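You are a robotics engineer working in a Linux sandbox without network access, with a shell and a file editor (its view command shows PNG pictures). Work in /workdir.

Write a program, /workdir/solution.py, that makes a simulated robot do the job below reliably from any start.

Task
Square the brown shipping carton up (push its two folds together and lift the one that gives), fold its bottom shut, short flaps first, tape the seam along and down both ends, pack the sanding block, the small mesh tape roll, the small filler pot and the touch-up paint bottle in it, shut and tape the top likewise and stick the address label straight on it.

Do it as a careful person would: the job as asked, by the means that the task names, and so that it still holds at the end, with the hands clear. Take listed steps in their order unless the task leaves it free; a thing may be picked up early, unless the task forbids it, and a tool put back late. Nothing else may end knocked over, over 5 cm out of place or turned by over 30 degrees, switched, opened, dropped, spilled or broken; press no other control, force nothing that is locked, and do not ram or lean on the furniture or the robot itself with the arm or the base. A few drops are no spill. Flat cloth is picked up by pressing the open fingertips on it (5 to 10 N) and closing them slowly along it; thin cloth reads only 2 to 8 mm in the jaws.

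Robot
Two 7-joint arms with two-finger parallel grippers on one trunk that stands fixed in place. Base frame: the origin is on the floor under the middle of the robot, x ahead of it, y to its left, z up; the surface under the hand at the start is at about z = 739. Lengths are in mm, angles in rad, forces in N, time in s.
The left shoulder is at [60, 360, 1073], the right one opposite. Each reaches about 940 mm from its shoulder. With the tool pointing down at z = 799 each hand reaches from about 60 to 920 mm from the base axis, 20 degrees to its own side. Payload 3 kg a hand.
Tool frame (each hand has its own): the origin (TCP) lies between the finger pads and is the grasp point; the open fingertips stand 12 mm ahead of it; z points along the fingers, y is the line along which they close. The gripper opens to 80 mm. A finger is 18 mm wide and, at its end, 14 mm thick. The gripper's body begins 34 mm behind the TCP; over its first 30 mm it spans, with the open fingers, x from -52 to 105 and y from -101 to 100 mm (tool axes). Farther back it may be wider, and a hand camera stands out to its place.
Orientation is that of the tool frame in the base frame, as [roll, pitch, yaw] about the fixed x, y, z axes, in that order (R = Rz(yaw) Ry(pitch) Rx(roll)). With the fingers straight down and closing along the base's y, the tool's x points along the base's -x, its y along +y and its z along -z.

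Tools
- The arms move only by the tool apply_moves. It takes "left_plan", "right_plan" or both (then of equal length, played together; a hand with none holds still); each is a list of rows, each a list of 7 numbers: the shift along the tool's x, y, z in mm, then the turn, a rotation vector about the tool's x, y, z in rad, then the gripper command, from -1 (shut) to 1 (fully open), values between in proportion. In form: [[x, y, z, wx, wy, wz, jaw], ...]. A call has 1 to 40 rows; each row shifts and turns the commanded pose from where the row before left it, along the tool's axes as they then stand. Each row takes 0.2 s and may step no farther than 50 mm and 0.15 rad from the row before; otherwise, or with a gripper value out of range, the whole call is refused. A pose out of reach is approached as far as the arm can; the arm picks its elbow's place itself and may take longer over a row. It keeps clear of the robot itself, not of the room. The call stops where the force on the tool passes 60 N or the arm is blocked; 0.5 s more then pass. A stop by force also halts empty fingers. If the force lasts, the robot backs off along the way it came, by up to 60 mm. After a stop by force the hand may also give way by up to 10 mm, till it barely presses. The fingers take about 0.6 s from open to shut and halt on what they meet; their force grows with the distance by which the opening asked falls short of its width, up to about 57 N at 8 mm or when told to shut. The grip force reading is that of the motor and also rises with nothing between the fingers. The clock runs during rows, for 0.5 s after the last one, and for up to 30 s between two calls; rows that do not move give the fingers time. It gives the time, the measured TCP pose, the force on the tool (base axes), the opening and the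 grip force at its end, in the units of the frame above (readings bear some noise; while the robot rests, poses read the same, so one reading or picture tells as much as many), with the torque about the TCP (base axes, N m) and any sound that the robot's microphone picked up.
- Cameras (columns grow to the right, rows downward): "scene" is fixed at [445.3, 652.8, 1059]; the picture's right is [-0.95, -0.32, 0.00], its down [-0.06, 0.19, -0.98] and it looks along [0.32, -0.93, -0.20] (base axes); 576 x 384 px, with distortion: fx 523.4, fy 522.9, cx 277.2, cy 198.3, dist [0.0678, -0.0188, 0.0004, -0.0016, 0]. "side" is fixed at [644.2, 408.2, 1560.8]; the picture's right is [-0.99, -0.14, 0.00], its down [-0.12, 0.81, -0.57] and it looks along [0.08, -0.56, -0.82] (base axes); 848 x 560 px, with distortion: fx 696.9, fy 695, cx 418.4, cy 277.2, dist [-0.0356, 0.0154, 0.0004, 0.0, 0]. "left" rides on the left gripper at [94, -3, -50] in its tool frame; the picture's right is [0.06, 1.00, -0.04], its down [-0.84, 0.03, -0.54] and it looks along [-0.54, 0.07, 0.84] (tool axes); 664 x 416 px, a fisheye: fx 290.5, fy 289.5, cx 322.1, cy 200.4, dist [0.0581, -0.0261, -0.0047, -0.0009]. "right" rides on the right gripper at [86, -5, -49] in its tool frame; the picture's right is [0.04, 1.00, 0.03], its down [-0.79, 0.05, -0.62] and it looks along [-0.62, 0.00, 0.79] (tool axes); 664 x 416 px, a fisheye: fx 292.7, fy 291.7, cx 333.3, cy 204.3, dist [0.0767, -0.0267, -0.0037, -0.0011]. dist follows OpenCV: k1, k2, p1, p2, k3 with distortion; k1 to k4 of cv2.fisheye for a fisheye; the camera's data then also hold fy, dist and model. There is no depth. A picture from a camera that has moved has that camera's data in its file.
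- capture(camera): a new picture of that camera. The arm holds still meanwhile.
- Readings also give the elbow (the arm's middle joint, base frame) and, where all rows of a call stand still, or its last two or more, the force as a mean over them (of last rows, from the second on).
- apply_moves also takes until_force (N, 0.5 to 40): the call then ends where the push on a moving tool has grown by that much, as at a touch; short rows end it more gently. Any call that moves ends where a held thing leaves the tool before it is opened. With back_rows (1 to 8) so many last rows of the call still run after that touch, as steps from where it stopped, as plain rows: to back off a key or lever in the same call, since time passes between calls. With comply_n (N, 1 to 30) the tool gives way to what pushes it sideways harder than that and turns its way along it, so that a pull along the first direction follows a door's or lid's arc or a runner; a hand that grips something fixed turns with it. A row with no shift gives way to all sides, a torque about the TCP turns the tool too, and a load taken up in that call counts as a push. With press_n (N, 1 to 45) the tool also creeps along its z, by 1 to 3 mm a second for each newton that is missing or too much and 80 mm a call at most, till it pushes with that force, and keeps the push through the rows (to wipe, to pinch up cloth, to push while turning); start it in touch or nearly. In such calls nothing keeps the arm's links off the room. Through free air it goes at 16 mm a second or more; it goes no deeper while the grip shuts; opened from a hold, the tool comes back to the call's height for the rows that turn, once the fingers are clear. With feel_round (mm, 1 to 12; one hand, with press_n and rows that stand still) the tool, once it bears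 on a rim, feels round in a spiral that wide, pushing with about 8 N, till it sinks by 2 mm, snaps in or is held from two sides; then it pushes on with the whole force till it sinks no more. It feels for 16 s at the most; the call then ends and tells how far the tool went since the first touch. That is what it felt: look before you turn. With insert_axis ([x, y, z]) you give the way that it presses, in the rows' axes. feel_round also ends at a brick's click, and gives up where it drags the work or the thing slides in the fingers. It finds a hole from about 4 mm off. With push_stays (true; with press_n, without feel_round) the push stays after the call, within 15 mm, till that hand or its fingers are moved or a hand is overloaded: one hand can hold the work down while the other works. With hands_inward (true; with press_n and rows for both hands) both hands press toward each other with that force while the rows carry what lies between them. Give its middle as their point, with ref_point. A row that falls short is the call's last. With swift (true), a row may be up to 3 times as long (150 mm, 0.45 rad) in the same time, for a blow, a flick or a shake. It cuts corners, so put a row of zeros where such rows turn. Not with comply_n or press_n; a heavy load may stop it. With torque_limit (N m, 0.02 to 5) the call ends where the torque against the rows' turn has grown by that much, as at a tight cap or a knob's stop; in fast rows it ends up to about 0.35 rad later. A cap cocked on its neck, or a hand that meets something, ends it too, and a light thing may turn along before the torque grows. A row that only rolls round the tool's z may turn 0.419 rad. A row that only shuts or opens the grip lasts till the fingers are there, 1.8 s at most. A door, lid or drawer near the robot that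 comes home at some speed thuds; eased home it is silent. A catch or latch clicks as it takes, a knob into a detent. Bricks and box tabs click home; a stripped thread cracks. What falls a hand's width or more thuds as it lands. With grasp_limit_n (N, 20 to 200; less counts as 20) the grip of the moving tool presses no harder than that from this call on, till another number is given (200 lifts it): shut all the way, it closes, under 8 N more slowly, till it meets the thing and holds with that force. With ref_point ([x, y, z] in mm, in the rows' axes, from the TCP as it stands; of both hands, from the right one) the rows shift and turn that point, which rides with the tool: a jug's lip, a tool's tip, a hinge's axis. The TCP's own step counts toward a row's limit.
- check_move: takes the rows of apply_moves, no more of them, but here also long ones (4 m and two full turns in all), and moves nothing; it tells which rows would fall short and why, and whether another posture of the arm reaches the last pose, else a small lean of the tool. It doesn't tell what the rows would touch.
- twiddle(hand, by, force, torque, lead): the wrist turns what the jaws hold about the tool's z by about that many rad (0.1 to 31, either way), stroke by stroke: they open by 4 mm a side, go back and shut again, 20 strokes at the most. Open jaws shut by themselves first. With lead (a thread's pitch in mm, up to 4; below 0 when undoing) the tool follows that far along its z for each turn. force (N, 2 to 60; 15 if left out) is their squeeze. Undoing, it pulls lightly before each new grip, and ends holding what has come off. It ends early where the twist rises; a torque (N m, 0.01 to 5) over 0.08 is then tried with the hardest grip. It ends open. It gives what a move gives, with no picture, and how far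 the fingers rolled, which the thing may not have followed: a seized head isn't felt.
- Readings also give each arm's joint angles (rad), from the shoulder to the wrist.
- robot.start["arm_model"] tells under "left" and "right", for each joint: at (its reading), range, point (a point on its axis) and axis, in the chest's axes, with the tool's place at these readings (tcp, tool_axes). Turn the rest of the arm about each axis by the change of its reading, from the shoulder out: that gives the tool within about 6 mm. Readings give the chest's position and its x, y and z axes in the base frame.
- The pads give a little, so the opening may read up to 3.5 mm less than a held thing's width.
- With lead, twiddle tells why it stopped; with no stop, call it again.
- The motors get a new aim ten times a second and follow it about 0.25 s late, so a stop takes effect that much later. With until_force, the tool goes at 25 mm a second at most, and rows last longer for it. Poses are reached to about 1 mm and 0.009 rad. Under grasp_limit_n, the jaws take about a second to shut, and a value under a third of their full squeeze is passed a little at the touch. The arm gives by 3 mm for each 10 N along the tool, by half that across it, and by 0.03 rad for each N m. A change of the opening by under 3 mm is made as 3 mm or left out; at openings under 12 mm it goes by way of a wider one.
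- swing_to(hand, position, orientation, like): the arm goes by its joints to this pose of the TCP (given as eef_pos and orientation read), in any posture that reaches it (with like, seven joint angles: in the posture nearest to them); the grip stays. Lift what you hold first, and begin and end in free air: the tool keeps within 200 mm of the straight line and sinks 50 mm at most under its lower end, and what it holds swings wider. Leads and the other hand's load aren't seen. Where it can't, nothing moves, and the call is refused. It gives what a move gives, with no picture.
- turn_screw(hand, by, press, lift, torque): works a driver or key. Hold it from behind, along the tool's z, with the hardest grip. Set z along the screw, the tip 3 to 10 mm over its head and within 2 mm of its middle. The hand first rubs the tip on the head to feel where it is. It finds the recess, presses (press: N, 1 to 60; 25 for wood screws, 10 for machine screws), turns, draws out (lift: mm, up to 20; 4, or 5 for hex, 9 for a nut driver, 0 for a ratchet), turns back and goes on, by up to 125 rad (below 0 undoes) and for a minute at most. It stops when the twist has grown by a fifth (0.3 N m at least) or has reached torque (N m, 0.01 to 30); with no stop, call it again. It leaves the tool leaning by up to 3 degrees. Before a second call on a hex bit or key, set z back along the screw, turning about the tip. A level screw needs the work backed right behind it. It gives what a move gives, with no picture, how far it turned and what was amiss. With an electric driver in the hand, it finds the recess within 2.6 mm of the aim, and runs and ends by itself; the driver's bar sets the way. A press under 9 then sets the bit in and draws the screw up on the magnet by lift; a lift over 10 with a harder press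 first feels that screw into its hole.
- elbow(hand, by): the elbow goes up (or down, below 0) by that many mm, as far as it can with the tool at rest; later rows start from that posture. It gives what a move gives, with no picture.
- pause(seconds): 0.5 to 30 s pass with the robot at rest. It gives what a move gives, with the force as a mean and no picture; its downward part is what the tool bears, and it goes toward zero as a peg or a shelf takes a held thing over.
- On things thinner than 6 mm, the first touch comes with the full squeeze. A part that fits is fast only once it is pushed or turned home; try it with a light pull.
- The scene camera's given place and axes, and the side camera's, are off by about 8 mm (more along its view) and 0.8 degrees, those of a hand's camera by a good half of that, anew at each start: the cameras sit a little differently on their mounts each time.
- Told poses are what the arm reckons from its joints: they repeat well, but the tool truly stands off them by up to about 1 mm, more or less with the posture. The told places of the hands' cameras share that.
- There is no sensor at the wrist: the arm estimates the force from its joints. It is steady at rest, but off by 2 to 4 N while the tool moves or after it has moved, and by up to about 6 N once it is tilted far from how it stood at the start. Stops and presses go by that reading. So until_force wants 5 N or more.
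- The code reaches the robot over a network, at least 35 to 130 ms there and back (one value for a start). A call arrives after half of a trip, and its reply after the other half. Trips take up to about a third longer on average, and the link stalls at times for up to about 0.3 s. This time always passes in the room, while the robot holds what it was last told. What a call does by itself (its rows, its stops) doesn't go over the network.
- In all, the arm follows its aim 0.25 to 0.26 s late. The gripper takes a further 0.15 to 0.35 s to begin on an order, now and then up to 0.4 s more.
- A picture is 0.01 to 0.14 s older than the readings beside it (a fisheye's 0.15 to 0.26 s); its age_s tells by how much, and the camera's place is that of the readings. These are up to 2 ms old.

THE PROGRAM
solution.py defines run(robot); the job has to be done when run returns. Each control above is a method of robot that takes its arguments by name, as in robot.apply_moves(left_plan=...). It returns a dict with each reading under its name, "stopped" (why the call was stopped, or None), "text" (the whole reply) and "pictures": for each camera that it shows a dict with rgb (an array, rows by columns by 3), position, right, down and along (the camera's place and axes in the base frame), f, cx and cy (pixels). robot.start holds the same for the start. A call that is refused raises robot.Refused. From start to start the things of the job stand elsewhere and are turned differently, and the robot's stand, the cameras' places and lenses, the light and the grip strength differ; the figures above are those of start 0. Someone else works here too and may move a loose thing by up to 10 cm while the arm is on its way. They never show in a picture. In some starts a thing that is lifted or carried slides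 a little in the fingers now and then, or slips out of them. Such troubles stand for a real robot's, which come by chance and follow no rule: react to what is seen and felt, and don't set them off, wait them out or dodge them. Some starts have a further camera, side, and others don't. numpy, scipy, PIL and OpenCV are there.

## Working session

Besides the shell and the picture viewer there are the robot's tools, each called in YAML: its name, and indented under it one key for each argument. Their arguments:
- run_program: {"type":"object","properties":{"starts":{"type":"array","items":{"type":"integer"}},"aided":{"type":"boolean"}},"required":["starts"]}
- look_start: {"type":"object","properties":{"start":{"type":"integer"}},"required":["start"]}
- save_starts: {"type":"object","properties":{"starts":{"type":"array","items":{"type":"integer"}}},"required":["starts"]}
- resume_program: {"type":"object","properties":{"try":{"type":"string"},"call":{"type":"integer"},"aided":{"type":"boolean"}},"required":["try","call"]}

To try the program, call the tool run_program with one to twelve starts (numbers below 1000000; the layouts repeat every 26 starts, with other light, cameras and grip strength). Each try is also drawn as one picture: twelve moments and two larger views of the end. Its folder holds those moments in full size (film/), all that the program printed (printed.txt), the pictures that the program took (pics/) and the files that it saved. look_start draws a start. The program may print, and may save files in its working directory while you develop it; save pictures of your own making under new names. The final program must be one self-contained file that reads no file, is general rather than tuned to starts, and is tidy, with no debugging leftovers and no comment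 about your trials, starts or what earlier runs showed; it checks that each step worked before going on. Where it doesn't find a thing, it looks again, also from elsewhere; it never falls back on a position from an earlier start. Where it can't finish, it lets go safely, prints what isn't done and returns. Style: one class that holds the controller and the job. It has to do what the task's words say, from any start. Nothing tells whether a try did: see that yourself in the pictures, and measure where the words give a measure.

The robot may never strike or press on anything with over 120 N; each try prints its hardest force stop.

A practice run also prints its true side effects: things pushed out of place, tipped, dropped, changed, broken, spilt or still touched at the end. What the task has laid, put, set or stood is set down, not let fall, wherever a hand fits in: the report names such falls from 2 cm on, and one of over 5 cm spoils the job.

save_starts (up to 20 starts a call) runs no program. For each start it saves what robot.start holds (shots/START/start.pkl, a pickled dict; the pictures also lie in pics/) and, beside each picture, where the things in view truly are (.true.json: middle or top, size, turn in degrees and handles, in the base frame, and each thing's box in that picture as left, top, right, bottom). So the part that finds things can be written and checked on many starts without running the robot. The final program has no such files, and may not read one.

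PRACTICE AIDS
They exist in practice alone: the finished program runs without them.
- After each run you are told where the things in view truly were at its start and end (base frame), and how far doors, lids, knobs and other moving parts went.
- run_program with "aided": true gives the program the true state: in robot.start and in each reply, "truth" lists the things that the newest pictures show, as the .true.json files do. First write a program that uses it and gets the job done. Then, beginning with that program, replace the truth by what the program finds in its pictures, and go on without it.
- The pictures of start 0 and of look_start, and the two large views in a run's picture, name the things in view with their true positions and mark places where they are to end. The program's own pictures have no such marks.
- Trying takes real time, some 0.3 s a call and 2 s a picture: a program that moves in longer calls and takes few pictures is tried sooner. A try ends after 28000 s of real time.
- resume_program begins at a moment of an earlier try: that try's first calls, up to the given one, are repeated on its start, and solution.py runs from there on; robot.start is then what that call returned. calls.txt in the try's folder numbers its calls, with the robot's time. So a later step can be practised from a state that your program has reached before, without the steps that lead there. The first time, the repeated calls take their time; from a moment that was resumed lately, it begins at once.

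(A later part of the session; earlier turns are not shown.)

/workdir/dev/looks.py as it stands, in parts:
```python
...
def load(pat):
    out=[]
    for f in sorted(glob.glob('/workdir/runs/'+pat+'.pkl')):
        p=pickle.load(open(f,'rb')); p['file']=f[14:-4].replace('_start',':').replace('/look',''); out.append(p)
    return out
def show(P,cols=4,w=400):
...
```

```bash
cd /workdir && sed -n 720,1020p dev/job.py
```

```text
    def fold(self):
        self.fold_short()
        self.fold_long()

    def fold_short(self):
        """Folds both short flaps in, and leaves the right hand holding them down."""
        def point(end, right, r, t, off):
            return self.spot(right, end * (122 - r * sin(t) + (2 + off) * cos(t)), self.rim - 4.5 + r * cos(t) + (2 + off) * sin(t))

        def near(t, off=0):
            r, edge = (77, 54) if t < 60 else (63, 40)
            return pose(point(-1, -30, r, t, off), rot(UP, -15) @ self.along(-1, 5, 30), (0, edge, 12))

        def far(t, off=0):
            return pose(point(1, 45, 78, t, off), self.along(1, 3, np.interp(t, [30, 80], [12, 0])), (0, -40, 12))

        def pin(t, off=0):
            return pose(point(1, 45, 55, t, off), self.along(1, 5), (0, 12, 12))
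        self.ready()
        if self.rim == UPSIDE_DOWN:
            self.locate(['far'], *HANDS)
            self.go(right=[shifted(pin(45, 15), 70 * UP), pin(45, 15)], jaw={'right': 0})
            self.go(right=[pin(t) for t in range(50, 91, 10)] + [pin(90, -5)], speed=80)
            self.locate(['far'], 'left')
            self.go(left=[shifted(near(0, 50), 60 * UP - 60 * self.u), near(0, 30)])
            self.go(left=[near(t) for t in range(0, 91, 10)] + [near(90, -2)], speed=80)
            self.go(right=[pin(60, 5), shifted(pin(45, 15), 25 * UP)])
            self.go(right=shifted(far(35), 20 * UP), jaw={'right': 80}, wait=2)
        else:
            self.locate([], *HANDS)
            self.go([shifted(near(0, 50), 60 * UP - 60 * self.u), near(0, 20)], [shifted(far(0, 20), 50 * UP), far(0, 20)])
            self.go([near(t) for t in range(0, 41, 10)], [far(t) for t in range(0, 41, 10)], speed=80)
            self.go(left=[near(t) for t in range(50, 91, 10)] + [near(90, -2)], speed=80)
        self.go(right=[far(t) for t in range(40, 91, 10)] + [far(90, -2)], speed=80)
        self.go(left=[shifted(near(90, 10), -8 * self.v), shifted(near(90, 30), -70 * self.v),
                      pose(self.spot(-70, -160, self.rim + 125), self.along(-1, 10)), self.aside(-1)])
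        self.locate(['far', 'near'], 'left')

    def fold_long(self):
        """Creases both long flaps down over the short ones; they spring half open again, but keep the short ones in."""
        def folder(side, t, off):
            r, edge = (79, -9) if t < 60 else (61, 9)
            point = self.spot(side * (87 - r * sin(t) + (2 + off) * cos(t)), 0, self.rim + r * cos(t) + (2 + off) * sin(t))
            return pose(point, self.along(side, 35 - 5 * side), (edge, 0, 12))
        self.go(left=[shifted(folder(-1, 0, 60), 40 * UP - 40 * self.v), folder(-1, 0, 30)])
        self.go(left=[folder(-1, t, -3) for t in range(0, 91, 10)] + [folder(-1, 90, -6)], speed=80)
        self.go(right=[shifted(self.aim['right'], 110 * UP), shifted(folder(1, 0, 40), 60 * UP), folder(1, 0, 25)])
        self.go(right=[folder(1, t, -3) for t in range(0, 91, 10)], speed=80)
        check(max(self.give(hand)[2] for hand in HANDS) < 15, "the long flaps don't go down")
        self.both(lambda s: [folder(s, t, 3) for t in (80, 60, 40, 20)] + [shifted(folder(s, 0, 40), 80 * UP)])

    # ---- taping

    def seal(self):
        self.fetch_gun()
        self.shut()
        self.tape()
        self.return_gun()
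        self.inspect_tape()

    def over_gun(self, up, steep=0):
        """The right hand this far above its grip on the lying gun, with the gun's nose turned down by so many degrees."""
        nose, side, _ = rot(UP, self.gun[2]).T
        return pose([*self.gun[:2], self.table + 29 + up] - 70 * nose - 26 * side, rot(side, steep) @ axes(-UP, -nose))

    def gun_pose(self, away, up, steep, right=0):
        """The right hand with the gun's roller there, this far above the rim, and its nose so many degrees down."""
        return pose(self.spot(right, away, self.rim + up), rot(self.u, -steep) @ axes(-self.u, -self.v), self.roller)

    def gun_seat(self):
        """How deep in the hand the front and the back of the gun's handle lie."""
        return self.confirm("tape gun's handle", self.look('right'), self.handle_edges, [0, -5, 0, -5], [6, 10, 8, 14], .33)[1::2]

    def fetch_gun(self):
        self.go(right=[pose(self.spot(220, -100, 330), self.across(25)), shifted(self.over_gun(180), self.elsewhere)], jaw={'right': 80})
        self.find_gun(self.look('right'))
        self.go(right=[self.over_gun(120), self.over_gun(70)])
        self.gun = self.confirm('tape gun', self.look('right'), self.gun_edges, self.gun, [6, 6, 3], .3)
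        self.go(right=self.over_gun(48), jaw={'right': 40}, wait=2)
        check(not self.go(right=self.over_gun(0), until_force=10), "something is in the way of the tape gun's handle")
        self.go(jaw={'right': 0}, wait=3, grasp_limit_n=200)
        check(15 < self.gap('right') < 28, "the fingers missed the tape gun's handle")
        self.roller, self.seat = ROLLER, self.gun_seat()
        self.go(right=[self.over_gun(*stage) for stage in GUN_LIFT], speed=100, turn=.4)
        self.go(right=self.gun_pose(120, 280 - self.rim, 45, 220), speed=150, turn=.5)

    def return_gun(self):
        self.roller = None
        self.go(right=[self.over_gun(*stage) for stage in GUN_LIFT[:0:-1]], speed=130, turn=.5)
        self.go(right=[self.over_gun(5), self.over_gun(0)], speed=40)
        self.go(jaw={'right': 40}, wait=3)
        self.go(right=self.over_gun(250))

    def shut(self):
        """Presses both long flaps down with the left fingers, which close as the flaps' edges come together."""
        def presser(up):
            return pose(self.spot(0, 10, self.rim + up), rot(UP, -35) @ self.across(0, 22), (9, 0, 12))
        self.go(left=self.aside(-1), jaw={'left': 80})
        self.locate(FLAPS, 'left')
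        self.go(left=[pose(self.spot(-170, -60, self.rim + 150), self.across(-25)), presser(110), presser(70)])
        for up, jaw in ((50, 80), (42, 69), (34, 58), (23, 48), (-6, 42)):
            self.go(left=presser(up), jaw={'left': jaw}, speed=30)
        check(self.give('left')[2] < 14, "the flaps don't shut")
        check(abs(self.gun_seat() - self.seat).max() < 5, 'the tape gun has moved in the fingers')
        self.locate(FLAPS, 'right')

    def roll_on(self, way, inward, speed):
        """Runs the gun's roller along the way, and again more firmly if no tape is heard to come off the roll."""
        for deeper in (0, 4, 8):
            if deeper:
                self.go(right=[shifted(T, -22 * inward) for T in way[::-1]], speed=80)
            self.heard = []
            self.go(right=[shifted(T, deeper * inward) for T in way], speed=speed)
            if 'rip' in self.heard:
                return
        check(False, "the tape doesn't stick")

    def tape(self):
        """Tapes up the far end, along the seam and down the near end, and tilts the gun's blade through the tape."""
        def steady(up):
            return pose(self.spot(-60, 0, self.rim + up), self.along(-1, 25), (9, 0, 12))
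        gun = self.gun_pose
        self.go(right=[gun(130, 70, 50, 150), gun(156, 10, 62, 40), gun(150, -49, 74)])
        self.roll_on([gun(122, -49, 74), gun(122, -5, 74)], -self.v, 20)
        self.roll_on([gun(124, 4, 74), gun(121, 8, 74), gun(110, 9.5, 75), gun(80, 9.5, 80)], -UP, 30)
        self.roller = self.roller - [self.give('right')[2] - 4, 0, 0]
        self.go(left=[shifted(self.aim['left'], 30 * UP), shifted(steady(30), -60 * self.u)])
        self.go(right=[gun(75, 10, 79), gun(30, 10, 70), gun(-70, 9, 42)], jaw={'left': 80}, speed=70)
        self.go(left=steady(20))
        self.go(left=steady(-6), speed=60)
        corner = [gun(-124 - 12 * sin(t), 1 + 8 * cos(t), 36) for t in (0, 30, 60, 90)]
        self.go(right=corner + [gun(-134, -5, 36), gun(-125, -12, 36), gun(-125, -41, 36)], speed=50)
        self.heard = []
        for steep in range(49, 62, 3):
            if 'snap' not in self.heard:
                self.go(right=[gun(-127, -41, t) for t in range(39 if steep == 49 else steep, steep + 1, 5)], speed=80)
        self.go(right=shifted(self.aim['right'], -33 * self.v), speed=80)
        self.go([steady(30), shifted(steady(120), -150 * self.u)], [gun(-150, 40, 55, 100), gun(0, 100, 20, 250)])
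        self.go(left=self.aside(-1))
        check('snap' in self.heard, "the tape wasn't cut")

    def inspect_tape(self):
        """Looks for the tape, less blue than the card beside it, down the near end, along the seam and down the far end."""
        lookout = pose(self.spot(70, 150, self.rim + 100), rot(self.u, 20) @ rot(UP, 60) @ self.along(1))
        self.go(right=[pose(self.spot(220, 0, self.rim + 130), self.along(1)), lookout], jaw={'right': 80})
        near, far = self.locate(FLAPS, *HANDS)[-2:]
        places = [(near, -124, -down) for down in (14, 30)] + [(far, 124, -down) for down in (14, 30)]
        places += [(near if away < 30 else far, away, 2) for away in range(-110, 111, 20)]
        for view, away, up in places:
            blue = sample(view.tone, pixels(view, [self.spot(np.arange(a, a + 20, 2)[:, None], away, self.rim + up) for a in (-60, -10, 40)]))[..., 2].mean(1)
            self.tape_seen(blue[::2].mean() - blue[1])
        self.go(right=pose(self.spot(200, 0, self.rim + 150), self.along(1)))

    # ---- packing

    def clearance(self, T, jaw, things):
        """How far the hand at this pose keeps from these upright things."""
        parts = [(x, s * (jaw / 2 + y), z) for x in (-10, 0, 10) for s in (-1, 1) for y, z in ((0, 12), (14, 12), (21, -6), (26, -20))]
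        parts += [(s * x, y, z) for s in (-1, 1) for y in range(-100, 101, 20) for x, z in ((21, -34), (32, -55), (32, -100))]
        parts += [(x, y, z) for x in (-52, 75, 108) for y in (-16, 16) for z in (-43, -85)]
        points = np.array(parts) @ T[:3, :3].T + T[:3, 3]
        least = 99
        for thing in things:
            radius = thing.width / 2 * (thing.width == thing.length)
            beside = outside(points - thing.place, thing.yaw, [thing.width / 2 - radius, thing.length / 2 - radius]) - radius
            least = min(least, np.maximum(beside, (points - thing.place)[:, 2]).min())
        return least

    def stretch(self, T):
        """The distance from shoulder to wrist that this pose takes of the left arm, which has 719 mm."""
        x, y, z = (T[:3, 3] - self.shoulder['left']) @ T[:3, :3]
        return np.hypot(np.hypot(x, y) - 88, z - 210)

    def plan_grip(self, name):
        """The most upright grip on this good that is within reach and clear of its neighbours, and the hand's lean in it."""
        thing = self.goods[name]
        others = [g for g in self.goods.values() if g is not thing] + [Thing(place=self.spot(0, 0, 190), width=248, length=178, yaw=self.yaw)]
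        turns = np.arange(-100, 151, 10) if thing.width == thing.length else (thing.yaw - self.yaw) % 180 - np.array([0, 180])
        choices = sorted((abs(tilt) + .5 * abs(lean - 6) + .05 * abs(turn - 45), turn, lean, tilt)
                         for turn in turns if -110 < turn < 160 for lean in range(-12, 25, 6) for tilt in range(-18, 19, 6))
        best = np.inf, None, None
        for cost, turn, lean, tilt in choices:
            grip = pose(thing.place - (3 if name == 'roll' else 7) * UP, rot(UP, turn) @ self.along(-1, lean, tilt))
            cost += 5 * max(0, self.stretch(grip) - 708)
            if cost < best[0]:
                cost += 5 * max(0, 10 - self.clearance(grip, thing.width + 14, others))
                best = min(best, (cost, grip, lean), key=lambda choice: choice[0])
        return best[1:]

    def pick(self, name):
        """Takes a good off the tray; gives how far it hangs below the grip, and the hand's lean that holds it upright."""
        views = []
        for turn in (45, -45):
            self.go(left=self.lookout(self.tray[0] - 70 * cos(turn), self.tray[1] - 70 * sin(turn), 270, turn), jaw={'left': 80})
            views += self.look('left')
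        self.find_goods(views)
        thing, (grip, lean) = self.goods[name], self.plan_grip(name)
        above = shifted(grip, (self.table + 270 - grip[2, 3]) * UP - 20 * unit((grip[:3, 3] - self.shoulder['left']) * [1, 1, 0]))
        self.go(left=[above, shifted(grip, 50 * UP)])
        numbers = self.confirm(name, self.look('left'), partial(self.good_edges, name), thing.numbers, [6, 6, 4, 2, 2, 2], .5)
        grip = shifted(grip, [*(numbers - thing.numbers)[:2], 0])
        self.go(left=shifted(grip, 35 * UP), jaw={'left': min(thing.width + 14, 80)}, wait=1)
        check(not self.go(left=grip, until_force=8), f'something is in the way beside the {name}')
        self.go(jaw={'left': 0}, wait=2, grasp_limit_n=20)
        check(abs(self.gap('left') - thing.width) < 9, f'the fingers missed the {name}')
        self.go(left=shifted(grip, 70 * UP), speed=100)
        self.go(left=[above, pose(self.spot(-100, 0, 280), self.across())])
        check(self.gap('left') > thing.width - 12, f'the {name} slipped out of the fingers')
        return grip[2, 3] - self.table - 6, lean

    def stow(self, name, side, away, tilt):
        """Sets a good down in the carton, the hand's camera toward that side; the block goes on top of the pot."""
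        def inside(up, share=1):
            return pose(self.spot(-side * (27 + 1.1 * lean * share), away * share, up), self.along(side, lean * share, tilt * share))
        if name in self.packed:
            return
        hang, lean = self.pick(name)
        lean = np.clip(lean, 6, 6 if name == 'block' else 9)
        low = hang + 4 + (self.packed['pot'].height if name == 'block' else -.5 * min(tilt, 0))
        while tilt < -10 and self.stretch(inside(low)) > 710:
            tilt, away = tilt + 1, away + 1
        self.go(left=inside(260, 0), speed=150)
        self.packed[name] = self.goods.pop(name)
        self.go(left=[inside(135, 0), inside(115), inside(low + 22)], speed=120)
        self.go(left=inside(min(low - 6, 50)), speed=15, until_force=6)
        self.go(jaw={'left': 80 if name == 'bottle' else self.packed[name].width + 8}, wait=2)
        self.go(left=[inside(115), inside(135, 0), inside(270, 0)], speed=150)
        self.go(left=pose(self.spot(-100, 0, 290), self.across()))

    def pack(self):
        self.ready()
        self.locate([], *HANDS)
        for berth in (('roll', -1, -34, -20), ('bottle', -1, 21, 7), ('pot', 1, -3, 0), ('block', 1, -3, 0)):
            self.insist(self.stow, *berth)

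    # ---- labelling

    def label(self):
        self.ready()
        self.locate(FLAPS, *HANDS)
        self.take_label()
        self.lay_label()
        wanted = [*self.spot(42, 0, 0)[:2], self.yaw]
        off = self.confirm('label', self.look('right'), partial(self.label_edges, self.rim + 2), wanted, [25, 25, 12], .9) - wanted
        print(f'The label sits {np.hypot(*off[:2]):.0f} mm from the middle of the flap, turned by {abs(off[2]):.1f} degrees.')

    def take_label(self):
        """Pinches the end that overhangs the feeder; first slides the carton away if the hand has no room for that."""
        def taker(back, up):
            return pose(middle - (32 + back) * way + up * UP, axes(way - UP, np.cross(way, UP)), (0, 0, 12))
        x, y, yaw = self.feeder
        self.go(right=self.lookout(x - 70 * cos(yaw), y - 70 * sin(yaw), FEEDER + 100, yaw, -17))
        x, y, yaw = self.find_label(self.look('right'))
        middle, way = np.array([x, y, self.table + FEEDER]), rot(UP, yaw)[:, 0]
        for shift in range(0, 161, 10):
            right, away = -shift, -min(shift / 2, (self.centre - self.edge) @ self.inward - 65)
            if self.clearance(taker(22, 0), 30, [Thing(place=self.spot(right, away, self.rim + 2), width=248, length=178, yaw=self.yaw)]) > 8:
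                break
        if shift:
            self.slide(right, away, self.rim - 1)
            self.ready()
            self.locate(FLAPS, *HANDS)
        self.go(right=[taker(40, 170), taker(24, 25)], jaw={'right': 30})
        self.confirm('label', self.look('right'), partial(self.label_edges, FEEDER), [x, y, yaw], [5, 5, 3], .8)
        self.go(right=[taker(24, -3), taker(0, -3), taker(-2, 14)], speed=60)
        self.go(jaw={'right': 0}, wait=3)
        self.go(right=[taker(5, 35), taker(25, 150)], speed=100)

    def lay_label(self):
        """Lays the label on the right flap, far end first, lets go while the left hand holds that end, and presses it on."""
        def layer(away, up):
            return pose(self.spot(42, away, self.rim + up), self.along(1, 0, 40), (0, 0, 12))

        def presser(away, up):
            return pose(self.spot(42, away, self.rim + up), self.across(), (0, 0, 12))

        def holder(up):
            return pose(self.spot(17, 38, self.rim + up), rot(UP, -28) @ self.along(-1, 25), (9, 0, 12))
        self.go(right=layer(-3, 130))
        self.go(shifted(holder(60), -110 * self.u), layer(-3, 90), jaw={'left': 0})
        self.go(right=[layer(-4, 82), layer(-27, 52), layer(-37, 24)], speed=40)
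        self.go(left=[holder(35), holder(-4)], speed=80)
        self.go(jaw={'right': 14}, wait=3)
        self.go(right=[layer(-54, 34), layer(-74, 40), layer(-90, 70)], speed=40)
        self.go(left=[holder(30), shifted(holder(90), -130 * self.u), self.aside(-1)])
        self.go(right=[layer(-74, 80), presser(34, 40)], jaw={'right': 30})
        self.go(right=[presser(away, up) for away in (34, -4, -42) for up in (14, -2, -2, 14)], speed=60)
        self.go(right=presser(-50, 110), jaw={'left': 80, 'right': 80})


def run(robot):
    Packer(robot).work()
```

```bash
cd /workdir && cat dev/wrap.py mk.py dev/data.py dev/looks.py show.sh tail.sh; cat dev/c9.py
```

```text
# ======== dev wrapper
import pickle, base64, sys, traceback
_log = open('log.txt', 'w')
np.set_printoptions(precision=1, suppress=True, linewidth=200)
def log(*a):
    print(*a, file=_log, flush=True)
def ints(x): return ','.join('%d' % round(float(a)) for a in x)

KNOWN = ('C', 'carton leaflet', 'label feeder', 'sanding', 'small', 'touch-up', 'address label', 'red tape gun')
class Dev(Packer):
    def __init__(self, robot):
        super().__init__(robot)
        self.n, self.T, self.said = 0, {}, ''
        if STATE: self.__dict__.update(pickle.loads(base64.b64decode(STATE)))
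        self.take(robot.start)

    def take(self, r):
        for t in r.get('truth') or []:
            t['n'] = self.n
            self.T[t['name'].replace('brown shipping carton', 'C')] = t

    def call(self, name, **a):
        r = super().call(name, **a)
        self.n += 1
        self.take(r)
        if name == 'swing_to': self.line('swing', r['stopped'])
        for s in r['text'].split('\n'):
            if s.strip() and not s.startswith(('left', 'right', 'chest', 'time_s', 'scene', 'side', 'stops so far', 'picture', 'taken', 'stopped in', 'hardest')): self.said += ' [' + s[:130] + ']'
        return r

    def F(self): return np.array([self.u, self.v, UP]) if hasattr(self, 'u') else np.eye(3)

    def true(self):
        s = []; T = {k: t for k, t in self.T.items() if t['n'] == self.n}
        if not hasattr(self, 'u'): return ''
        for a, b in (('C', 'C back wall'), ('C left wall', 'C right wall')):
            if a in T and b in T:
                s.append('c=' + ints(self.F() @ ((np.array(T[a]['centre']) + T[b]['centre']) / 2 - self.centre))); break
        else:
            if 'C' in T: s.append('w=' + ints(self.F() @ (np.array(T['C']['centre']) - self.centre)))
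        if 'C' in T: s.append('y%d' % ((T['C']['yaw'] - self.yaw + 45) % 90 - 45) + (' tilt%d' % T['C']['tilt']) * (T['C']['tilt'] != 90))
        for k in ('C left wall', 'C right wall', 'C back wall'):
            if k in T: s.append('th%d' % round(180 - T[k]['now'] if 'back' in k else T[k]['now'])); break
        for e in ('bottom', 'top'):
            now = np.array([self.T[k]['now'] if k in self.T else 0 for k in ('C %s %s flap' % (w, e) for w in ('left', 'right', 'front', 'back'))])
            if abs(now - self.__dict__.setdefault('was', {}).get(e, 0)).max() > 2.5: s.append(e[0] + ':' + ints(now)); self.was[e] = now
        if 'red tape gun' in T and self.roller is not None:
            H = self.at('right'); s.append('gun ' + ints(H[:3, :3].T @ (T['red tape gun']['centre'] - H[:3, 3])))
            s.append('roller ' + ints(self.F() @ (H[:3, 3] + H[:3, :3] @ self.roller - self.centre)))
        for k in ('small filler pot', 'touch-up paint bottle', 'small mesh tape roll', 'sanding block', 'address label', 'touch-up goods board'):
            if k in T:
                now = (ints(self.F() @ (np.array(T[k]['centre']) - self.centre)), T[k]['tilt']); was = self.__dict__.setdefault('was', {}).get(k)
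                if was is not None and np.linalg.norm(np.subtract(was, T[k]['centre'])) > 1.5: s.append('%s %s t%d' % (k.split()[-1], *now) + ' y%d' % (T[k]['yaw'] - self.yaw + 90) * ('label' in k))
                self.was[k] = T[k]['centre']
        return ' '.join(s) if T else ''

    def line(self, tag, stopped, extra=''):
        F = self.F()
        extra += ''.join(' grip%s %d/%d' % (h[0], self.gap(h), self.now[h + '_finger_force']) for h in HANDS if self.now[h + '_finger_force'] > 8 and self.gap(h) > 2 and tag[:4] in ('pick', 'fetc', 'stee'))
        log(self.n, tag, 'L', ints(F @ self.force('left')), 'R', ints(F @ self.force('right')), '|', self.true(), extra, (stopped or '')[15:75], self.said); self.said = ''

    def go(self, left=None, right=None, **k):
        try:
            s = super().go(left, right, **k)
        except RuntimeError:
            self.line('STOP %s:%d' % (sys._getframe(1).f_code.co_name, sys._getframe(1).f_lineno), self.now['stopped']); raise
        extra = ''
        for h, p in zip(HANDS, (left, right)):
            if p is not None:
                p = p[-1] if isinstance(p, list) else p
                far, ang = apart(self.at(h), p)
                if (far > 12 or ang > .07) and 'until_force' not in k: extra += ' MISS %s %s %.2f q %s' % (h, ints(self.F() @ (self.at(h) - p)[:3, 3]), ang, np.array(self.now[h + '_joint angles']))
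        if extra: extra += '\n      ' + ' '.join(x for x in self.now['text'].split('\n') if not x.startswith(('left_', 'right_', 'chest', 'time_s')))[:330]
        f = sys._getframe(1)
        while f.f_code.co_name in ('both', '<lambda>', 'move'): f = f.f_back
        self.line('%s:%d' % (f.f_code.co_name, f.f_lineno), self.now['stopped'], extra)
        return s

    def look(self, *hands):
        V = super().look(*hands)
        f = sys._getframe(1)
        while f.f_code.co_name in ('locate', 'gun_seat'): f = f.f_back
        for h, v in zip(hands, V):
            pickle.dump(dict(v.picture, hand=h, tag=f.f_code.co_name, step=self.step, tool=self.at(h), gap=self.gap(h), T=self.T, n=self.n, state={k: self.__dict__.get(k) for k in ('centre', 'yaw', 'table', 'site', 'rim', 'mount')}), open('look_%03d_%s_%s.pkl' % (self.n, self.step, h), 'wb'))
        return V

    def truly(self, name):
        k = {'flat carton': 'C', 'tape gun': 'red tape gun', 'label': 'address label', 'tray': 'touch-up goods board', 'block': 'sanding block', 'roll': 'small mesh tape roll', 'pot': 'small filler pot', 'bottle': 'touch-up paint bottle'}.get(name)
        if k not in self.T: return None
        t = self.T[k]
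        return np.r_[(t['centre'] + rot(UP, t['yaw']) @ {'flat carton': [85, 0, 0], 'tape gun': [37, 9, 0]}.get(name, [0, 0, 0]))[:2], t['yaw'] + 90 * (name in ('flat carton', 'label'))]

    def told(self, how, name, job):
        n = None
        try:
            n = job(); return n
        finally:
            t = self.truly(name); d = FITS[-1][0].copy() if t is None else FITS[-1][0][:3] - t; d[2] = (d[2] + 90) % 180 - 90
            d[2] *= name not in ('roll', 'pot', 'bottle')
            odd = n is None or t is not None and (np.hypot(*d[:2]) > (12 if name == 'tray' else 4.5) or abs(d[2]) > 2)
            log('  ODD' if odd else '  see', how, name, d, 'q%.2f' % FITS[-1][1], 's%.2f' % SWEEPS[-1][1] if how == 'find' else '')

    def find(self, name, *a): return self.told('find', name, lambda: Packer.find(self, name, *a))
    def confirm(self, name, *a): return self.told('confirm', name, lambda: Packer.confirm(self, name, *a))

    def locate(self, *a):
        try:
            return super().locate(*a)
        finally:
            log('  see carton', self.true(), 'q%.2f' % FITS[-1][1])

    def touch(self, hand, T):
        level = super().touch(hand, T)
        log('  see touch %s %.1f' % (hand, level), 'err %.1f' % (self.table + level - self.T['C']['foot_top_z'][0] - .5) if 'C' in self.T else '')
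        return level

    def tape_seen(self, x): _log.write(' %.2f' % x)

    def let_go(self):
        log('LET GO', str(sys.exc_info()[1])[:200])
        self.setbacks = getattr(self, 'setbacks', 0) + 1
        if self.setbacks > 3: raise KeyError('too many setbacks')
        super().let_go()
#EXTRA

FITS, SWEEPS, _fit, _sweep = [], [], fit, sweep
def fit(*a): FITS.append(_fit(*a)); return FITS[-1]
def sweep(*a): SWEEPS.append(_sweep(*a)); return SWEEPS[-1]

def run(robot):
    d = Dev(robot)
    for s in STEPS:
        log('==', s, 't=%d' % d.now['time_s'])
        d.step = s; step = getattr(d, s.rstrip('2'))
        try:
            d.insist(step) if s.rstrip('2') in ('take_folds', 'seal', 'label') else step()
        except RuntimeError as e:
            log('TROUBLE', e); print('TROUBLE', s, e); break
        except Exception:
            log('\n'.join(x[:160] for x in traceback.format_exc().split('\n') if '^^' not in x and '~~' not in x and 'robot_link' not in x)[-700:]); print('CRASH', s); break
        pickle.dump({k: v for k, v in d.__dict__.items() if k not in ('robot', 'now')}, open('after_%s.pkl' % s, 'wb'))
#!/usr/bin/env python3
"""mk.py RUN|- FIRST LAST [extra steps]: builds solution.py for steps FIRST..LAST, resuming from RUN's state before FIRST"""
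import sys, re, glob, pickle, base64, os
job = open('/workdir/dev/job.py').read(); wrap = open('/workdir/dev/wrap.py').read()
steps = 'take_folds square brace steer stand fold seal turn_over pack fold2 seal2 label'.split()
run, first, last = sys.argv[1:4]
if first.startswith('+'): i = steps.index(first[1:]) + 1
else: i = steps.index(first)
todo = (steps[i:steps.index(last) + 1] if last in steps else [last]) + sys.argv[4:]
todo = os.environ.get('PRE', '').split() + todo
state = ''
if run != '-':
    d = glob.glob('/workdir/runs/%03d_%s' % (int(run.split(':')[0]), 'start' + run.split(':')[1] if ':' in run else '*'))[0]
    raw = open(glob.glob(d + '/**/after_%s.pkl' % os.environ.get('AFTER', steps[i - 1]), recursive=True)[0], 'rb').read()
    state = base64.b64encode(raw).decode()
    print('resume', os.path.basename(d), 'call', pickle.loads(raw)['n'])
extra = open('/workdir/dev/extra.py').read() if os.path.exists('/workdir/dev/extra.py') else ''
open('/workdir/solution.py', 'w').write(job + wrap.replace('#EXTRA', extra) + '\nSTEPS = %r\nSTATE = %r\n' % (todo, state))
compile(open('/workdir/solution.py').read(), 's', 'exec')
import sys, os; sys.path.insert(0,'/workdir/dev')
from looks import *
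from job import *
np.set_printoptions(precision=1,suppress=True,linewidth=200)
class E(Packer):
    def __init__(self, run):
        self.run=run; f='/workdir/runs/%s/mount.npy'%run
        st=pickle.load(open(sorted(glob.glob('/workdir/runs/%s/look_*'%run))[-1],'rb'))['state']
        self.mount=st.get('mount') or dict(zip(HANDS,np.load(f))); self.table=st['table']; self.goods=dict.fromkeys(SIZES)
    def at(self,h): return self.p['tool']
    def gap(self,h): return self.p['gap']
    def get(self,pat,tag=None):
        out=[]
        for self.p in load(self.run+'/look_'+pat):
            if tag in (None,self.p['tag']): out.append(self.view(self.p['hand'],self.p))
        return out
RUNS=['060_start27','060_start29','060_start31','060_start33','060_start34','060_start37','058_start38']
def draw(v,strokes,col=(0,255,255),im=None,z=1):
    if im is None: im=cv2.resize((v.picture['rgb']*(.6+.4*v.clear[...,None])).astype(np.uint8),None,fx=z,fy=z,interpolation=cv2.INTER_CUBIC)
    for a,b in pixels(v,strokes):
        if np.isfinite([a,b]).all() and abs(a-b).max()<200: cv2.line(im,tuple((((a+.5)*z-.5)*16).astype(int).tolist()),tuple(((((a+b)/2+.5)*z-.5)*16).astype(int).tolist()),col,1,cv2.LINE_AA,4)
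    return im
def wrap(a,m=360): return (a+m/2)%m-m/2
import pickle, glob, sys, numpy as np, cv2
sys.path.insert(0,'/workdir/dev')
import cam
def load(pat):
    out=[]
    for f in sorted(glob.glob('/workdir/runs/'+pat+'.pkl')):
        p=pickle.load(open(f,'rb')); p['file']=f[14:-4].replace('_start',':').replace('/look',''); out.append(p)
    return out
def show(P,cols=4,w=400):
    ims=[]
    for p in P:
        im=p['rgb'] if isinstance(p,dict) else p
        if im.ndim==2: im=np.dstack([im]*3)
        im=cv2.resize(np.ascontiguousarray(im),None,fx=w/im.shape[1],fy=w/im.shape[1],interpolation=cv2.INTER_AREA)
        if isinstance(p,dict): cv2.putText(im,p['file'][4:],(2,12),0,.4,(0,255,255))
        ims.append(im)
    cam.save('/tmp/m.png',cam.tile(ims,cols))
if __name__=='__main__':
    show(sum((load(a) for a in sys.argv[3:]),[]),int(sys.argv[1]),int(sys.argv[2]))
#!/bin/bash
# show.sh [N newest runs] [pattern to start at] : logs, and film strips to /tmp/m.png
DS=$(/workdir/last.sh ${1:-1})
for D in $DS; do echo "## $(basename $D)"; sed -n "/${2:-.}/,\$p" $D/log.txt | cut -c1-210 | sed 's/  */ /g; s/\[heard: rip[, rip]*\]/rip/g'; done
python3 - $DS <<'P'
import sys
from PIL import Image
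ims=[Image.open(d+'/film.png').crop((0,0,1280,600)) for d in sys.argv[1:]]
M=Image.new('RGB',(1280,600*len(ims)))
for i,m in enumerate(ims): M.paste(m,(0,600*i))
M.save('/tmp/m.png')
P
#!/bin/bash
# tail.sh N LINES : last lines of the newest N runs' logs
for D in $(/workdir/last.sh ${1:-1}); do echo "## $(basename $D)"; tail -${2:-8} $D/log.txt | cut -c1-200 | sed 's/  */ /g'; done; /workdir/show.sh ${1:-1} NOTHING >/dev/null
from data import *
exec(open('c7.py').read().split('ims=[]')[0].split('partial\n')[1])
ims=[]
for r in ('060_start29','060_start31','060_start33','058_start38'):
    e=E(r)
    for pat,rim in (('*turn_over_left',188),('*pack_left',103),('*label_left',105)):
        V=e.get(pat)
        if not V: ims.append(np.zeros((230,200,3),np.uint8)); continue
        v=V[0]; t=truth(v.picture); e.place(t,t[2])
        a,h=np.meshgrid(np.arange(-100,100),np.arange(220,-10,-1))
        im=sample(v.picture['rgb'],pixels(v,e.spot(a[...,None],-124,h[...,None]))).copy()
        for z in ([rim-k for k in (0,20,40,60)] if rim!=103 else [])+([0,20,40,60] if rim<150 else []): im[220-z,130:140]=(0,255,255)
        ims.append(im)
show(ims,6,250)
```

```bash
cd /workdir && cat runs/063_start37/log.txt | cut -c1-190 | sed 's/  */ /g' 
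```

```text
== take_folds t=0
1 survey:508 L 2,-2,0 R 0,0,0 | 
5 survey:508 L -1,0,0 R 0,0,0 | 
9 survey:508 L 1,-2,0 R 0,0,0 | 
13 survey:508 L 1,-1,-1 R 0,1,-1 | 
 see find flat carton [ 0.6 1. -0.2] q1.30 s0.39
 see find bench's edge [609. 187. -12.5] q1.46 s0.46
 see find tray [-3.9 -0.6 -0.1] q0.99 s0.35
 see find roll [ 1.1 0.8 -0. ] q1.22 s0.52
 see find bottle [ 0.2 0.9 -0. ] q0.87 s0.54
 see find pot [0.5 1. 0. ] q1.27 s0.58
 see find block [-0.7 0.1 -0.4] q1.40 s0.46
 see find tape gun [0.6 0.6 0.5] q1.05 s0.46
 see find label [-2.3 0.4 0.6] q1.87 s0.53
17 slide:612 L 0,1,-1 R -1,-1,0 | c=1,0,7 y0 tilt0 th2 
18 slide:613 L 0,0,-1 R -1,-1,-1 | c=1,0,7 y0 tilt0 th2 
19 slide:614 L 0,1,-1 R 2,-3,11 | c=1,1,7 y0 tilt0 th2 
20 slide:616 L 0,1,-1 R -1,0,-1 | c=36,-14,7 y0 tilt0 th2 
21 slide:617 L 1,1,-1 R -1,-1,-2 | c=36,-14,7 y0 tilt0 th2 
22 survey:508 L 0,1,0 R -1,-1,-1 | c=1,1,7 y0 tilt0 th2 
26 survey:508 L 0,1,0 R -1,-1,-1 | c=1,1,7 y0 tilt0 th2 
30 survey:508 L 2,0,0 R 0,0,0 | c=1,1,7 y0 tilt0 th2 
34 survey:508 L 0,2,-2 R 0,-1,0 | c=1,1,7 y0 tilt0 th2 
 see find flat carton [0.5 1.4 0. ] q1.30 s0.48
 see find bench's edge [609. 187. -12.5] q1.36 s0.45
 see find tray [-4.2 -0.9 0. ] q0.98 s0.36
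 see find roll [ 0.4 0.6 -0. ] q1.18 s0.53
 see find bottle [ 0.3 0.9 -0. ] q0.93 s0.56
 see find pot [0.5 1. 0. ] q1.26 s0.58
 see find block [-0.8 0.1 -0.5] q1.44 s0.46
 see find tape gun [0.6 1.5 0.5] q1.06 s0.47
 see find label [-1.5 1. 0.2] q1.89 s0.54
38 take_folds:637 L 1,2,-1 R 0,-1,0 | c=1,0,6 y0 tilt0 th2 
 see confirm flat carton [ 0.4 0.5 -0.5] q0.90 
42 take_folds:639 L 0,0,1 R 0,-1,-1 | c=1,0,6 y0 tilt0 th2 
43 touch:351 L 1,2,1 R 0,-1,-2 | c=1,0,6 y0 tilt0 th2 5 (left hand): the force on the tool changed by as much as w 
44 touch:353 L 1,1,-1 R 0,-1,-1 | c=1,0,6 y0 tilt0 th2 
 see touch left -0.4 err -0.1
45 touch:351 L 1,1,-1 R 0,0,0 | c=1,0,6 y0 tilt0 th2 5 (right hand): the force on the tool changed by as much as 
46 touch:353 L 0,2,1 R -1,0,-2 | c=1,0,6 y0 tilt0 th2 
 see touch right -0.4 err 0.0
== square t=67
47 square:655 L 0,1,0 R 0,-1,1 | c=1,0,7 y0 tilt0 th2 
48 square:657 L -8,1,1 R 8,0,0 | c=-2,-1,7 y0 tilt0 th2 
49 square:657 L -8,0,-1 R 9,1,-1 | c=-1,0,11 y0 tilt1 th2 
50 square:657 L -9,2,-1 R 10,1,-2 | c=-2,-1,33 y0 tilt8 th2 
51 square:657 L -15,1,1 R 14,1,-1 | c=-3,-1,33 y0 tilt8 th2 
52 square:657 L -16,1,1 R 17,1,2 | c=-3,-1,33 y0 tilt10 th7 
53 square:658 L -4,0,8 R 3,-1,-1 | c=-107,0,119 y0 tilt74 th74 
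54 square:659 L -2,1,7 R 0,0,-2 | c=-74,-1,124 y0 tilt89 th89 
55 bear:361 L -2,-2,11 R -1,0,-2 | c=-74,-1,124 y0 tilt89 th89 
56 bear:361 L -2,-2,13 R -2,0,-2 | c=-73,-1,124 y0 tilt89 th89 
57 bear:361 L -2,-2,14 R -2,0,-2 | c=-74,-1,124 y0 tilt89 th89 
58 bear:361 L -2,-1,16 R -2,0,-2 | c=-73,-1,124 y0 tilt89 th89 MISS left 0,-1,13 0.03 q [ 0.5 0.8 0.2 1.1 -0.1 0.8 -0. ]
 left joints allow a turn about the tool's z of: [3.84, -2.269] 
== brace t=83
59 brace:670 L 0,2,16 R -1,-1,-3 | c=-1,0,124 y0 tilt89 th89 
60 brace:671 L -2,1,16 R -3,-3,17 | c=-1,0,124 y0 tilt89 th89 
61 brace:674 L 1,1,0 R -4,-3,18 | c=-1,0,124 y0 tilt89 th89 
62 brace:675 L -1,-5,2 R -3,1,17 | c=0,4,124 y-1 tilt89 th89 b:94,0,0,0 
63 brace:676 L 1,3,-1 R -3,1,17 | c=-1,3,124 y0 tilt89 th89 b:46,0,0,0 
64 brace:677 L 1,0,0 R -2,-1,-2 | c=-11,-1,123 y0 tilt84 th84 b:46,0,-4,0 
== steer t=103
65 steer:683 L -1,1,-1 R -1,-1,0 | c=-11,-1,123 y0 tilt84 th84 
66 steer:684 L -1,1,-1 R 0,-1,0 | c=-10,-1,124 y0 tilt84 th84 gripr 3/24 
67 steer:687 L 0,1,0 R -2,1,-1 | c=-12,0,125 y3 tilt85 th84 gripr 3/23 
68 steer:688 L 0,1,0 R -1,0,-2 | c=-13,1,123 y0 tilt83 th83 
69 steer:689 L 0,1,0 R -2,0,-1 | c=-13,1,123 y0 tilt83 th83 
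== stand t=114
70 tip:700 L 0,0,0 R -3,1,-2 | c=3,-9,123 y0 tilt83 th83 
71 tip:701 L -12,0,3 R 12,2,0 | c=0,-7,124 y1 th90 
72 tip:703 L -11,1,-1 R 10,1,-4 | c=0,-8,146 y-22 th90 
73 tip:705 L -12,0,-1 R 10,1,-2 | c=0,1,169 y0 th91 
74 tip:706 L 1,0,-1 R -4,1,-1 | c=5,1,137 y7 th85 
75 tip:707 L 1,1,-1 R -3,1,-2 | c=5,1,137 y7 th85 
== fold t=129
76 ready:559 L 1,1,0 R -2,0,-2 | c=5,1,137 y7 th85 
77 swing L 1,3,0 R -1,0,-2 | c=5,1,137 y7 th85 
 see carton c=1,-2,137 y0 th85 q0.77
81 fold_short:742 L 0,1,-1 R -1,-1,-1 | c=1,-2,137 y0 th85 
82 fold_short:743 L 1,1,0 R -1,-1,7 | c=-7,-1,137 y-3 th88 b:94,0,-2,0 
 see carton c=-1,-2,137 y0 th88 q0.80
85 fold_short:745 L 1,1,0 R -1,1,5 | c=-1,-2,137 y0 th88 
86 fold_short:746 L 1,-2,6 R 0,3,4 | c=-3,0,137 y0 th88 b:95,89,-2,0 
87 fold_short:747 L 1,0,6 R -2,0,-1 | c=-3,0,137 y0 th88 b:56,90,-2,0 
88 fold_short:748 L 2,-1,3 R -1,0,-2 | c=-2,0,137 y0 th88 
89 fold_short:754 L 2,1,1 R -1,-1,3 | c=-2,0,137 y0 th88 b:92,92,-2,0 
90 fold_short:755 L 1,2,0 R -2,1,3 | c=-3,0,137 y0 th88 
 see carton c=0,-1,137 y0 th88 q0.98
93 fold_long:765 L 2,0,0 R -2,0,3 | c=0,-1,137 y0 th88 
94 fold_long:766 L -1,1,10 R 0,0,2 | c=2,-1,137 y0 th88 b:92,92,90,0 
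95 fold_long:767 L 1,1,10 R -2,1,0 | c=3,-2,137 y0 th88 
96 fold_long:768 L -2,-1,9 R 1,-2,7 | c=1,-2,137 y0 th88 b:90,90,90,90 
97 fold_long:770 L 2,1,-1 R -3,1,-1 | c=1,-2,137 y0 th88 b:89,89,52,44 
== seal t=181
98 fetch_gun:795 L 1,0,-2 R -2,0,-1 | c=1,-2,137 y0 th88 
 see find tape gun [1. 0.8 0.5] q0.88 s0.33
101 fetch_gun:797 L 1,2,-1 R -2,1,-1 | c=1,-2,137 y0 th88 
 see confirm tape gun [2. 0.5 0.7] q0.75 
104 fetch_gun:799 L 2,1,0 R -2,0,-1 | c=1,-2,137 y0 th88 
105 fetch_gun:800 L 2,1,0 R -2,-1,0 | c=1,-2,137 y0 th88 
106 fetch_gun:801 L 2,1,0 R -2,-2,0 | c=1,-2,137 y0 th88 gripr 22/24 
 see confirm tape gun's handle [-0.3 -5.8 -0.1 -5.2] q0.88 
109 fetch_gun:804 L 2,1,0 R -1,1,-5 | c=1,-2,137 y0 th88 gun -31,17,1 roller 534,151,112 gripr 22/23 
110 fetch_gun:805 L 3,1,-1 R -2,2,-6 | c=1,-2,137 y0 th88 gun -31,17,1 roller 221,120,280 gripr 22/23 
111 shut:818 L 2,2,-1 R -3,1,-6 | c=1,-2,137 y0 th88 gun -30,18,1 roller 221,120,280 
 see carton c=-1,-1,137 y0 th88 gun -31,18,1 roller 219,121,280 q0.93
114 shut:820 L 0,0,2 R -3,1,-5 | c=-1,-1,137 y0 th88 gun -31,18,2 roller 219,120,280 
115 shut:822 L 1,-1,1 R -3,1,-5 | c=-3,-1,137 y0 th88 b:89,89,51,47 gun -31,18,1 roller 219,121,280 
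116 shut:822 L 1,0,4 R -3,1,-5 | c=-7,-2,137 y-1 th88 b:89,89,59,52 gun -31,18,1 roller 219,121,280 
117 shut:822 L 3,0,6 R -3,1,-5 | c=-8,-3,137 y-1 th88 b:89,89,65,58 gun -31,18,1 roller 219,121,280 
118 shut:822 L 1,0,6 R -3,1,-5 | c=-11,-3,137 y-2 th88 b:89,89,73,67 gun -31,18,1 roller 219,121,280 
119 shut:822 L 0,1,13 R -3,1,-5 | c=-10,-3,137 y-2 th88 b:90,90,90,90 gun -31,18,2 roller 219,120,280 
 see confirm tape gun's handle [ 0.3 -4.2 0.1 -4.6] q0.86 
 see carton c=1,-1,137 y0 th88 gun -31,18,2 roller 226,131,280 q1.14
124 tape:843 L 2,1,12 R -3,1,-6 | c=2,-1,137 y0 th88 gun -30,18,1 roller 0,151,137 
125 roll_on:833 L 0,-6,13 R -3,6,-5 | c=3,-4,137 y0 th88 gun -30,19,2 roller 1,127,181 [heard: rip]
126 roll_on:833 L 1,-3,12 R -1,2,2 | c=3,-3,137 y0 th88 gun -31,18,1 roller 0,81,198 [heard: rip]
127 tape:847 L 1,2,0 R -1,2,3 | c=3,-3,137 y0 th88 gun -31,17,2 roller -1,80,200 
128 tape:848 L 1,2,0 R -2,1,-1 | c=3,-3,137 y0 th88 gun -30,18,1 roller 1,-69,196 [heard: rip, rip, rip, rip]
129 tape:849 L 1,1,-1 R -2,1,0 | c=3,-3,137 y0 th88 gun -31,19,1 roller 0,-69,196 
130 tape:850 L 1,-2,14 R -2,1,1 | c=3,-3,137 y0 th88 gun -30,18,1 roller 1,-69,196 
131 tape:852 L 1,3,13 R -3,-1,-4 | c=3,-1,137 y0 th88 gun -33,16,2 roller 0,-129,141 [heard: rip]
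132 tape:856 L 1,3,14 R -3,-1,-6 | c=3,-1,137 y0 th88 gun -32,16,1 roller 1,-130,143 [heard: snap]
133 tape:857 L 1,3,13 R -2,3,-5 | c=2,-1,137 y0 th88 gun -32,16,1 roller 0,-161,143 
134 tape:858 L 1,2,-2 R -2,2,-5 | c=2,-2,137 y0 th88 gun -33,17,1 roller 250,0,286 
135 tape:859 L 1,2,1 R -2,1,-5 | c=2,-2,137 y0 th88 gun -33,17,1 roller 250,0,286 
136 return_gun:809 L 2,2,0 R -2,-1,-5 | c=2,-2,137 y0 th88 
137 return_gun:810 L 2,2,1 R -2,-1,-1 | c=2,-2,137 y0 th88 
138 return_gun:811 L 2,1,1 R -2,-1,0 | c=2,-2,137 y0 th88 
139 return_gun:812 L 0,2,1 R -1,0,-1 | c=2,-2,137 y0 th88 
140 inspect_tape:865 L 0,0,1 R -2,0,-1 | c=2,-2,137 y0 th88 
 see carton c=-1,-1,137 y0 th88 q0.89
 -0.00 -0.01 1.22 1.12 1.31 1.27 1.22 1.17 1.11 1.08 1.02 0.97 0.87 0.80 0.80 0.95144 inspect_tape:872 L 2,1,-1 R -2,-1,-2 | c=-1,-1,137 y0 th88 
```

```bash
cd /workdir/dev && ls ../runs/063_start37/ | tail -22 && python3 looks.py 2 660 '063_start37/look_14[0-9]*'
```

```text
look_029_take_folds_right.pkl
look_033_take_folds_left.pkl
look_033_take_folds_right.pkl
look_037_take_folds_left.pkl
look_037_take_folds_right.pkl
look_041_take_folds_left.pkl
look_041_take_folds_right.pkl
look_080_fold_left.pkl
look_080_fold_right.pkl
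look_084_fold_left.pkl
look_092_fold_left.pkl
look_100_seal_right.pkl
look_103_seal_right.pkl
look_108_seal_right.pkl
look_113_seal_left.pkl
look_121_seal_right.pkl
look_123_seal_right.pkl
look_143_seal_left.pkl
look_143_seal_right.pkl
pics
printed.txt
solution.py
```

View /tmp/m.png

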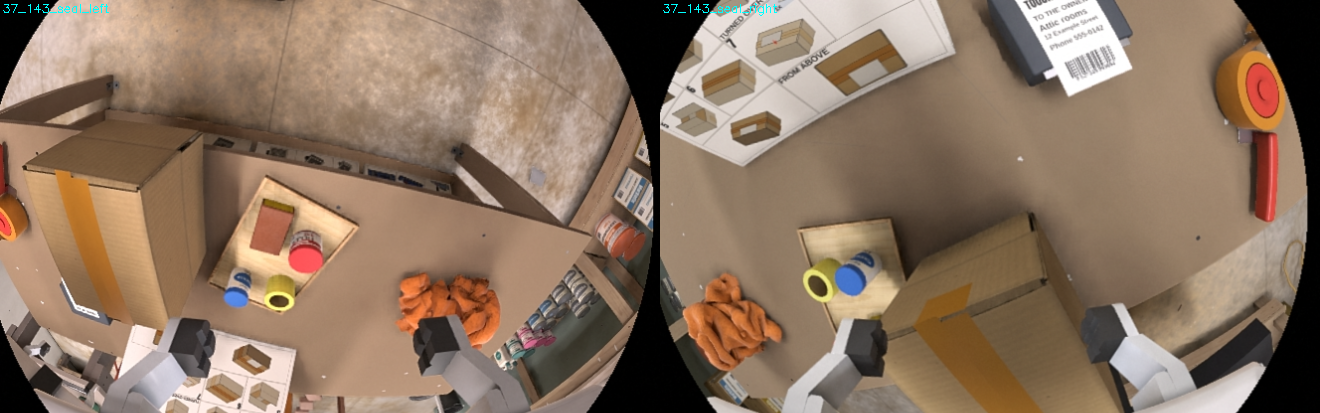

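```bash
cd /workdir/dev && cat > z1.py <<'E'
from data import *
P=load('063_start37/look_143_seal_left')[0]
im=cv2.resize(P['rgb'][100:260,10:220],None,fx=4,fy=4,interpolation=cv2.INTER_CUBIC)
show([im],1,840)
E
python3 z1.py; ls ../runs/063_start37/film; cat ../runs/063_start37/calls.txt | sed -n 124,136p | cut -c1-200; grep -n "def tape" -A32 job_aided.py
```

```text
00_0s.png
01_23s.png
02_41s.png
03_64s.png
04_84s.png
05_107s.png
06_120s.png
07_145s.png
08_174s.png
09_207s.png
10_243s.png
11_273s.png
124 224.1 s apply_moves
125 228.3 s apply_moves
126 230.5 s apply_moves
127 232.7 s apply_moves
128 237.3 s apply_moves
129 238.3 s apply_moves
130 239.4 s apply_moves
131 243.2 s apply_moves
132 244.6 s apply_moves
133 245.8 s apply_moves
134 248.3 s apply_moves
135 251.5 s apply_moves
136 256.4 s apply_moves
376:    def tape(self, rim):
377-        def steady(up):
378-            return pose(self.spot(-60, 0, rim + up), self.along(-1, 25), (9, 0, 12))
379-        self.place(self.spot(-2, 0, 0), self.yaw)
380-        self.go(right=[self.gun_pose(130, rim + 70, 50, 150), self.gun_pose(156, rim + 10, 62, 40), self.gun_pose(150, rim - 45, 74)])
381-        way = [self.gun_pose(128, rim - 45, 74), self.gun_pose(130, rim - 5, 74)]
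382-        way += [self.gun_pose(124 + 8 * cos(t), rim + 2 + 8 * sin(t), 74) for t in (0, 30, 60, 90)]
383-        self.go(right=way + [self.gun_pose(80, rim + 11, 80)], speed=50)
384-        self.go(left=[shifted(self.aim['left'], 20 * UP), shifted(steady(20), -60 * self.u)])
385-        self.go(right=[self.gun_pose(30, rim + 11, 70), self.gun_pose(-70, rim + 10, 42)], speed=80)
386-        self.go(left=steady(20))
387-        self.go(left=steady(-5), speed=60)
388-        way = [self.gun_pose(-124 - 10 * sin(t), rim + 2 + 8 * cos(t), 36) for t in (0, 30, 60, 90)]
389-        self.go(right=way + [self.gun_pose(-125, rim - 10, 36), self.gun_pose(-125, rim - 41, 36)], speed=50)
390-        for steep in range(49, 62, 3):
391-            self.go(right=[self.gun_pose(-127, rim - 41, t) for t in range(steep - 10 * (steep == 49), steep + 1, 5)], speed=80)
392-            if 'snap' in self.now['text']:
393-                break
394-        self.go(right=self.gun_pose(-160, rim - 40, steep), speed=80)
395-        self.go([steady(30), shifted(steady(120), -150 * self.u)], [self.gun_pose(-150, rim + 40, 55, 100), self.gun_pose(0, rim + 100, 20, 250)])
396-        self.go(left=self.aside(-1, rim))
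397-        self.look(*HANDS)
398-
399-    def return_gun(self):
400-        self.go(right=[shifted(self.gun_rest, up * UP) for up in (130, 40, 25)], speed=130)
401-        self.go(right=self.gun_rest, speed=50)
402-        self.go(jaw={'right': 40}, wait=3)
403-        self.go(right=shifted(self.gun_rest, 250 * UP))
404-
405-    def turn_over(self):
406-        self.ready(186)
407-        self.locate(*HANDS)
408-        self.tip(248, 188, (-52, 58), 60, 4)
--
415:    def tape_bottom(self):
416-        self.tape(186)
417-
418-    def short_top(self):
419-        self.fold_short(TOP, False)
420-
421-    def long_top(self):
422-        self.fold_long(TOP)
423-
424-    def shut_top(self):
425-        self.shut(TOP)
426-
427:    def tape_top(self):
428-        self.tape(TOP)
429-
430-    def fetch_again(self):
431-        self.fetch_gun()
432-
433-    def return_again(self):
434-        self.return_gun()
435-
436-    def clearance(self, T, jaw, things):
437-        """How far the hand at this pose keeps from these upright things."""
438-        parts = [(x, s * (jaw / 2 + y), z) for x in (-10, 0, 10) for s in (-1, 1) for y, z in ((0, 12), (14, 12), (21, -6), (26, -20))]
439-        parts += [(s * x, y, z) for s in (-1, 1) for y in range(-100, 101, 20) for x, z in ((21, -34), (32, -55), (32, -100))]
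440-        parts += [(x, y, z) for x in (-52, 75, 108) for y in (-16, 16) for z in (-43, -85)]
441-        points = np.array(parts) @ T[:3, :3].T + T[:3, 3]
442-        least = 99
443-        for thing in things:
444-            p = (points - thing.place) @ rot(UP, thing.yaw)
445-            radius = thing.width / 2 * (thing.width == thing.length)
446-            d = abs(p[:, :2]) - [thing.width / 2 - radius, thing.length / 2 - radius]
447-            beside = np.linalg.norm(np.maximum(d, 0), axis=1) + np.minimum(d.max(axis=1), 0) - radius
448-            least = min(least, np.maximum(beside, p[:, 2]).min())
449-        return least
450-
451-    def stretch(self, hand, T):
452-        """The distance from shoulder to wrist that this pose takes; an arm has 719 mm."""
453-        x, y, z = (T[:3, 3] - self.shoulder[hand]) @ T[:3, :3]
454-        return np.hypot(np.hypot(x, y) - 88, z - 210)
455-
456-    def plan_grip(self, name):
457-        thing = self.goods[name]
458-        others = [g for g in self.goods.values() if g is not thing] + [Thing(place=self.spot(0, 0, 190), width=248, length=178, yaw=self.yaw)]
459-        turns = np.arange(-100, 151, 10) if name != 'block' else (thing.yaw - self.yaw) % 180 - np.array([0, 180])
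```

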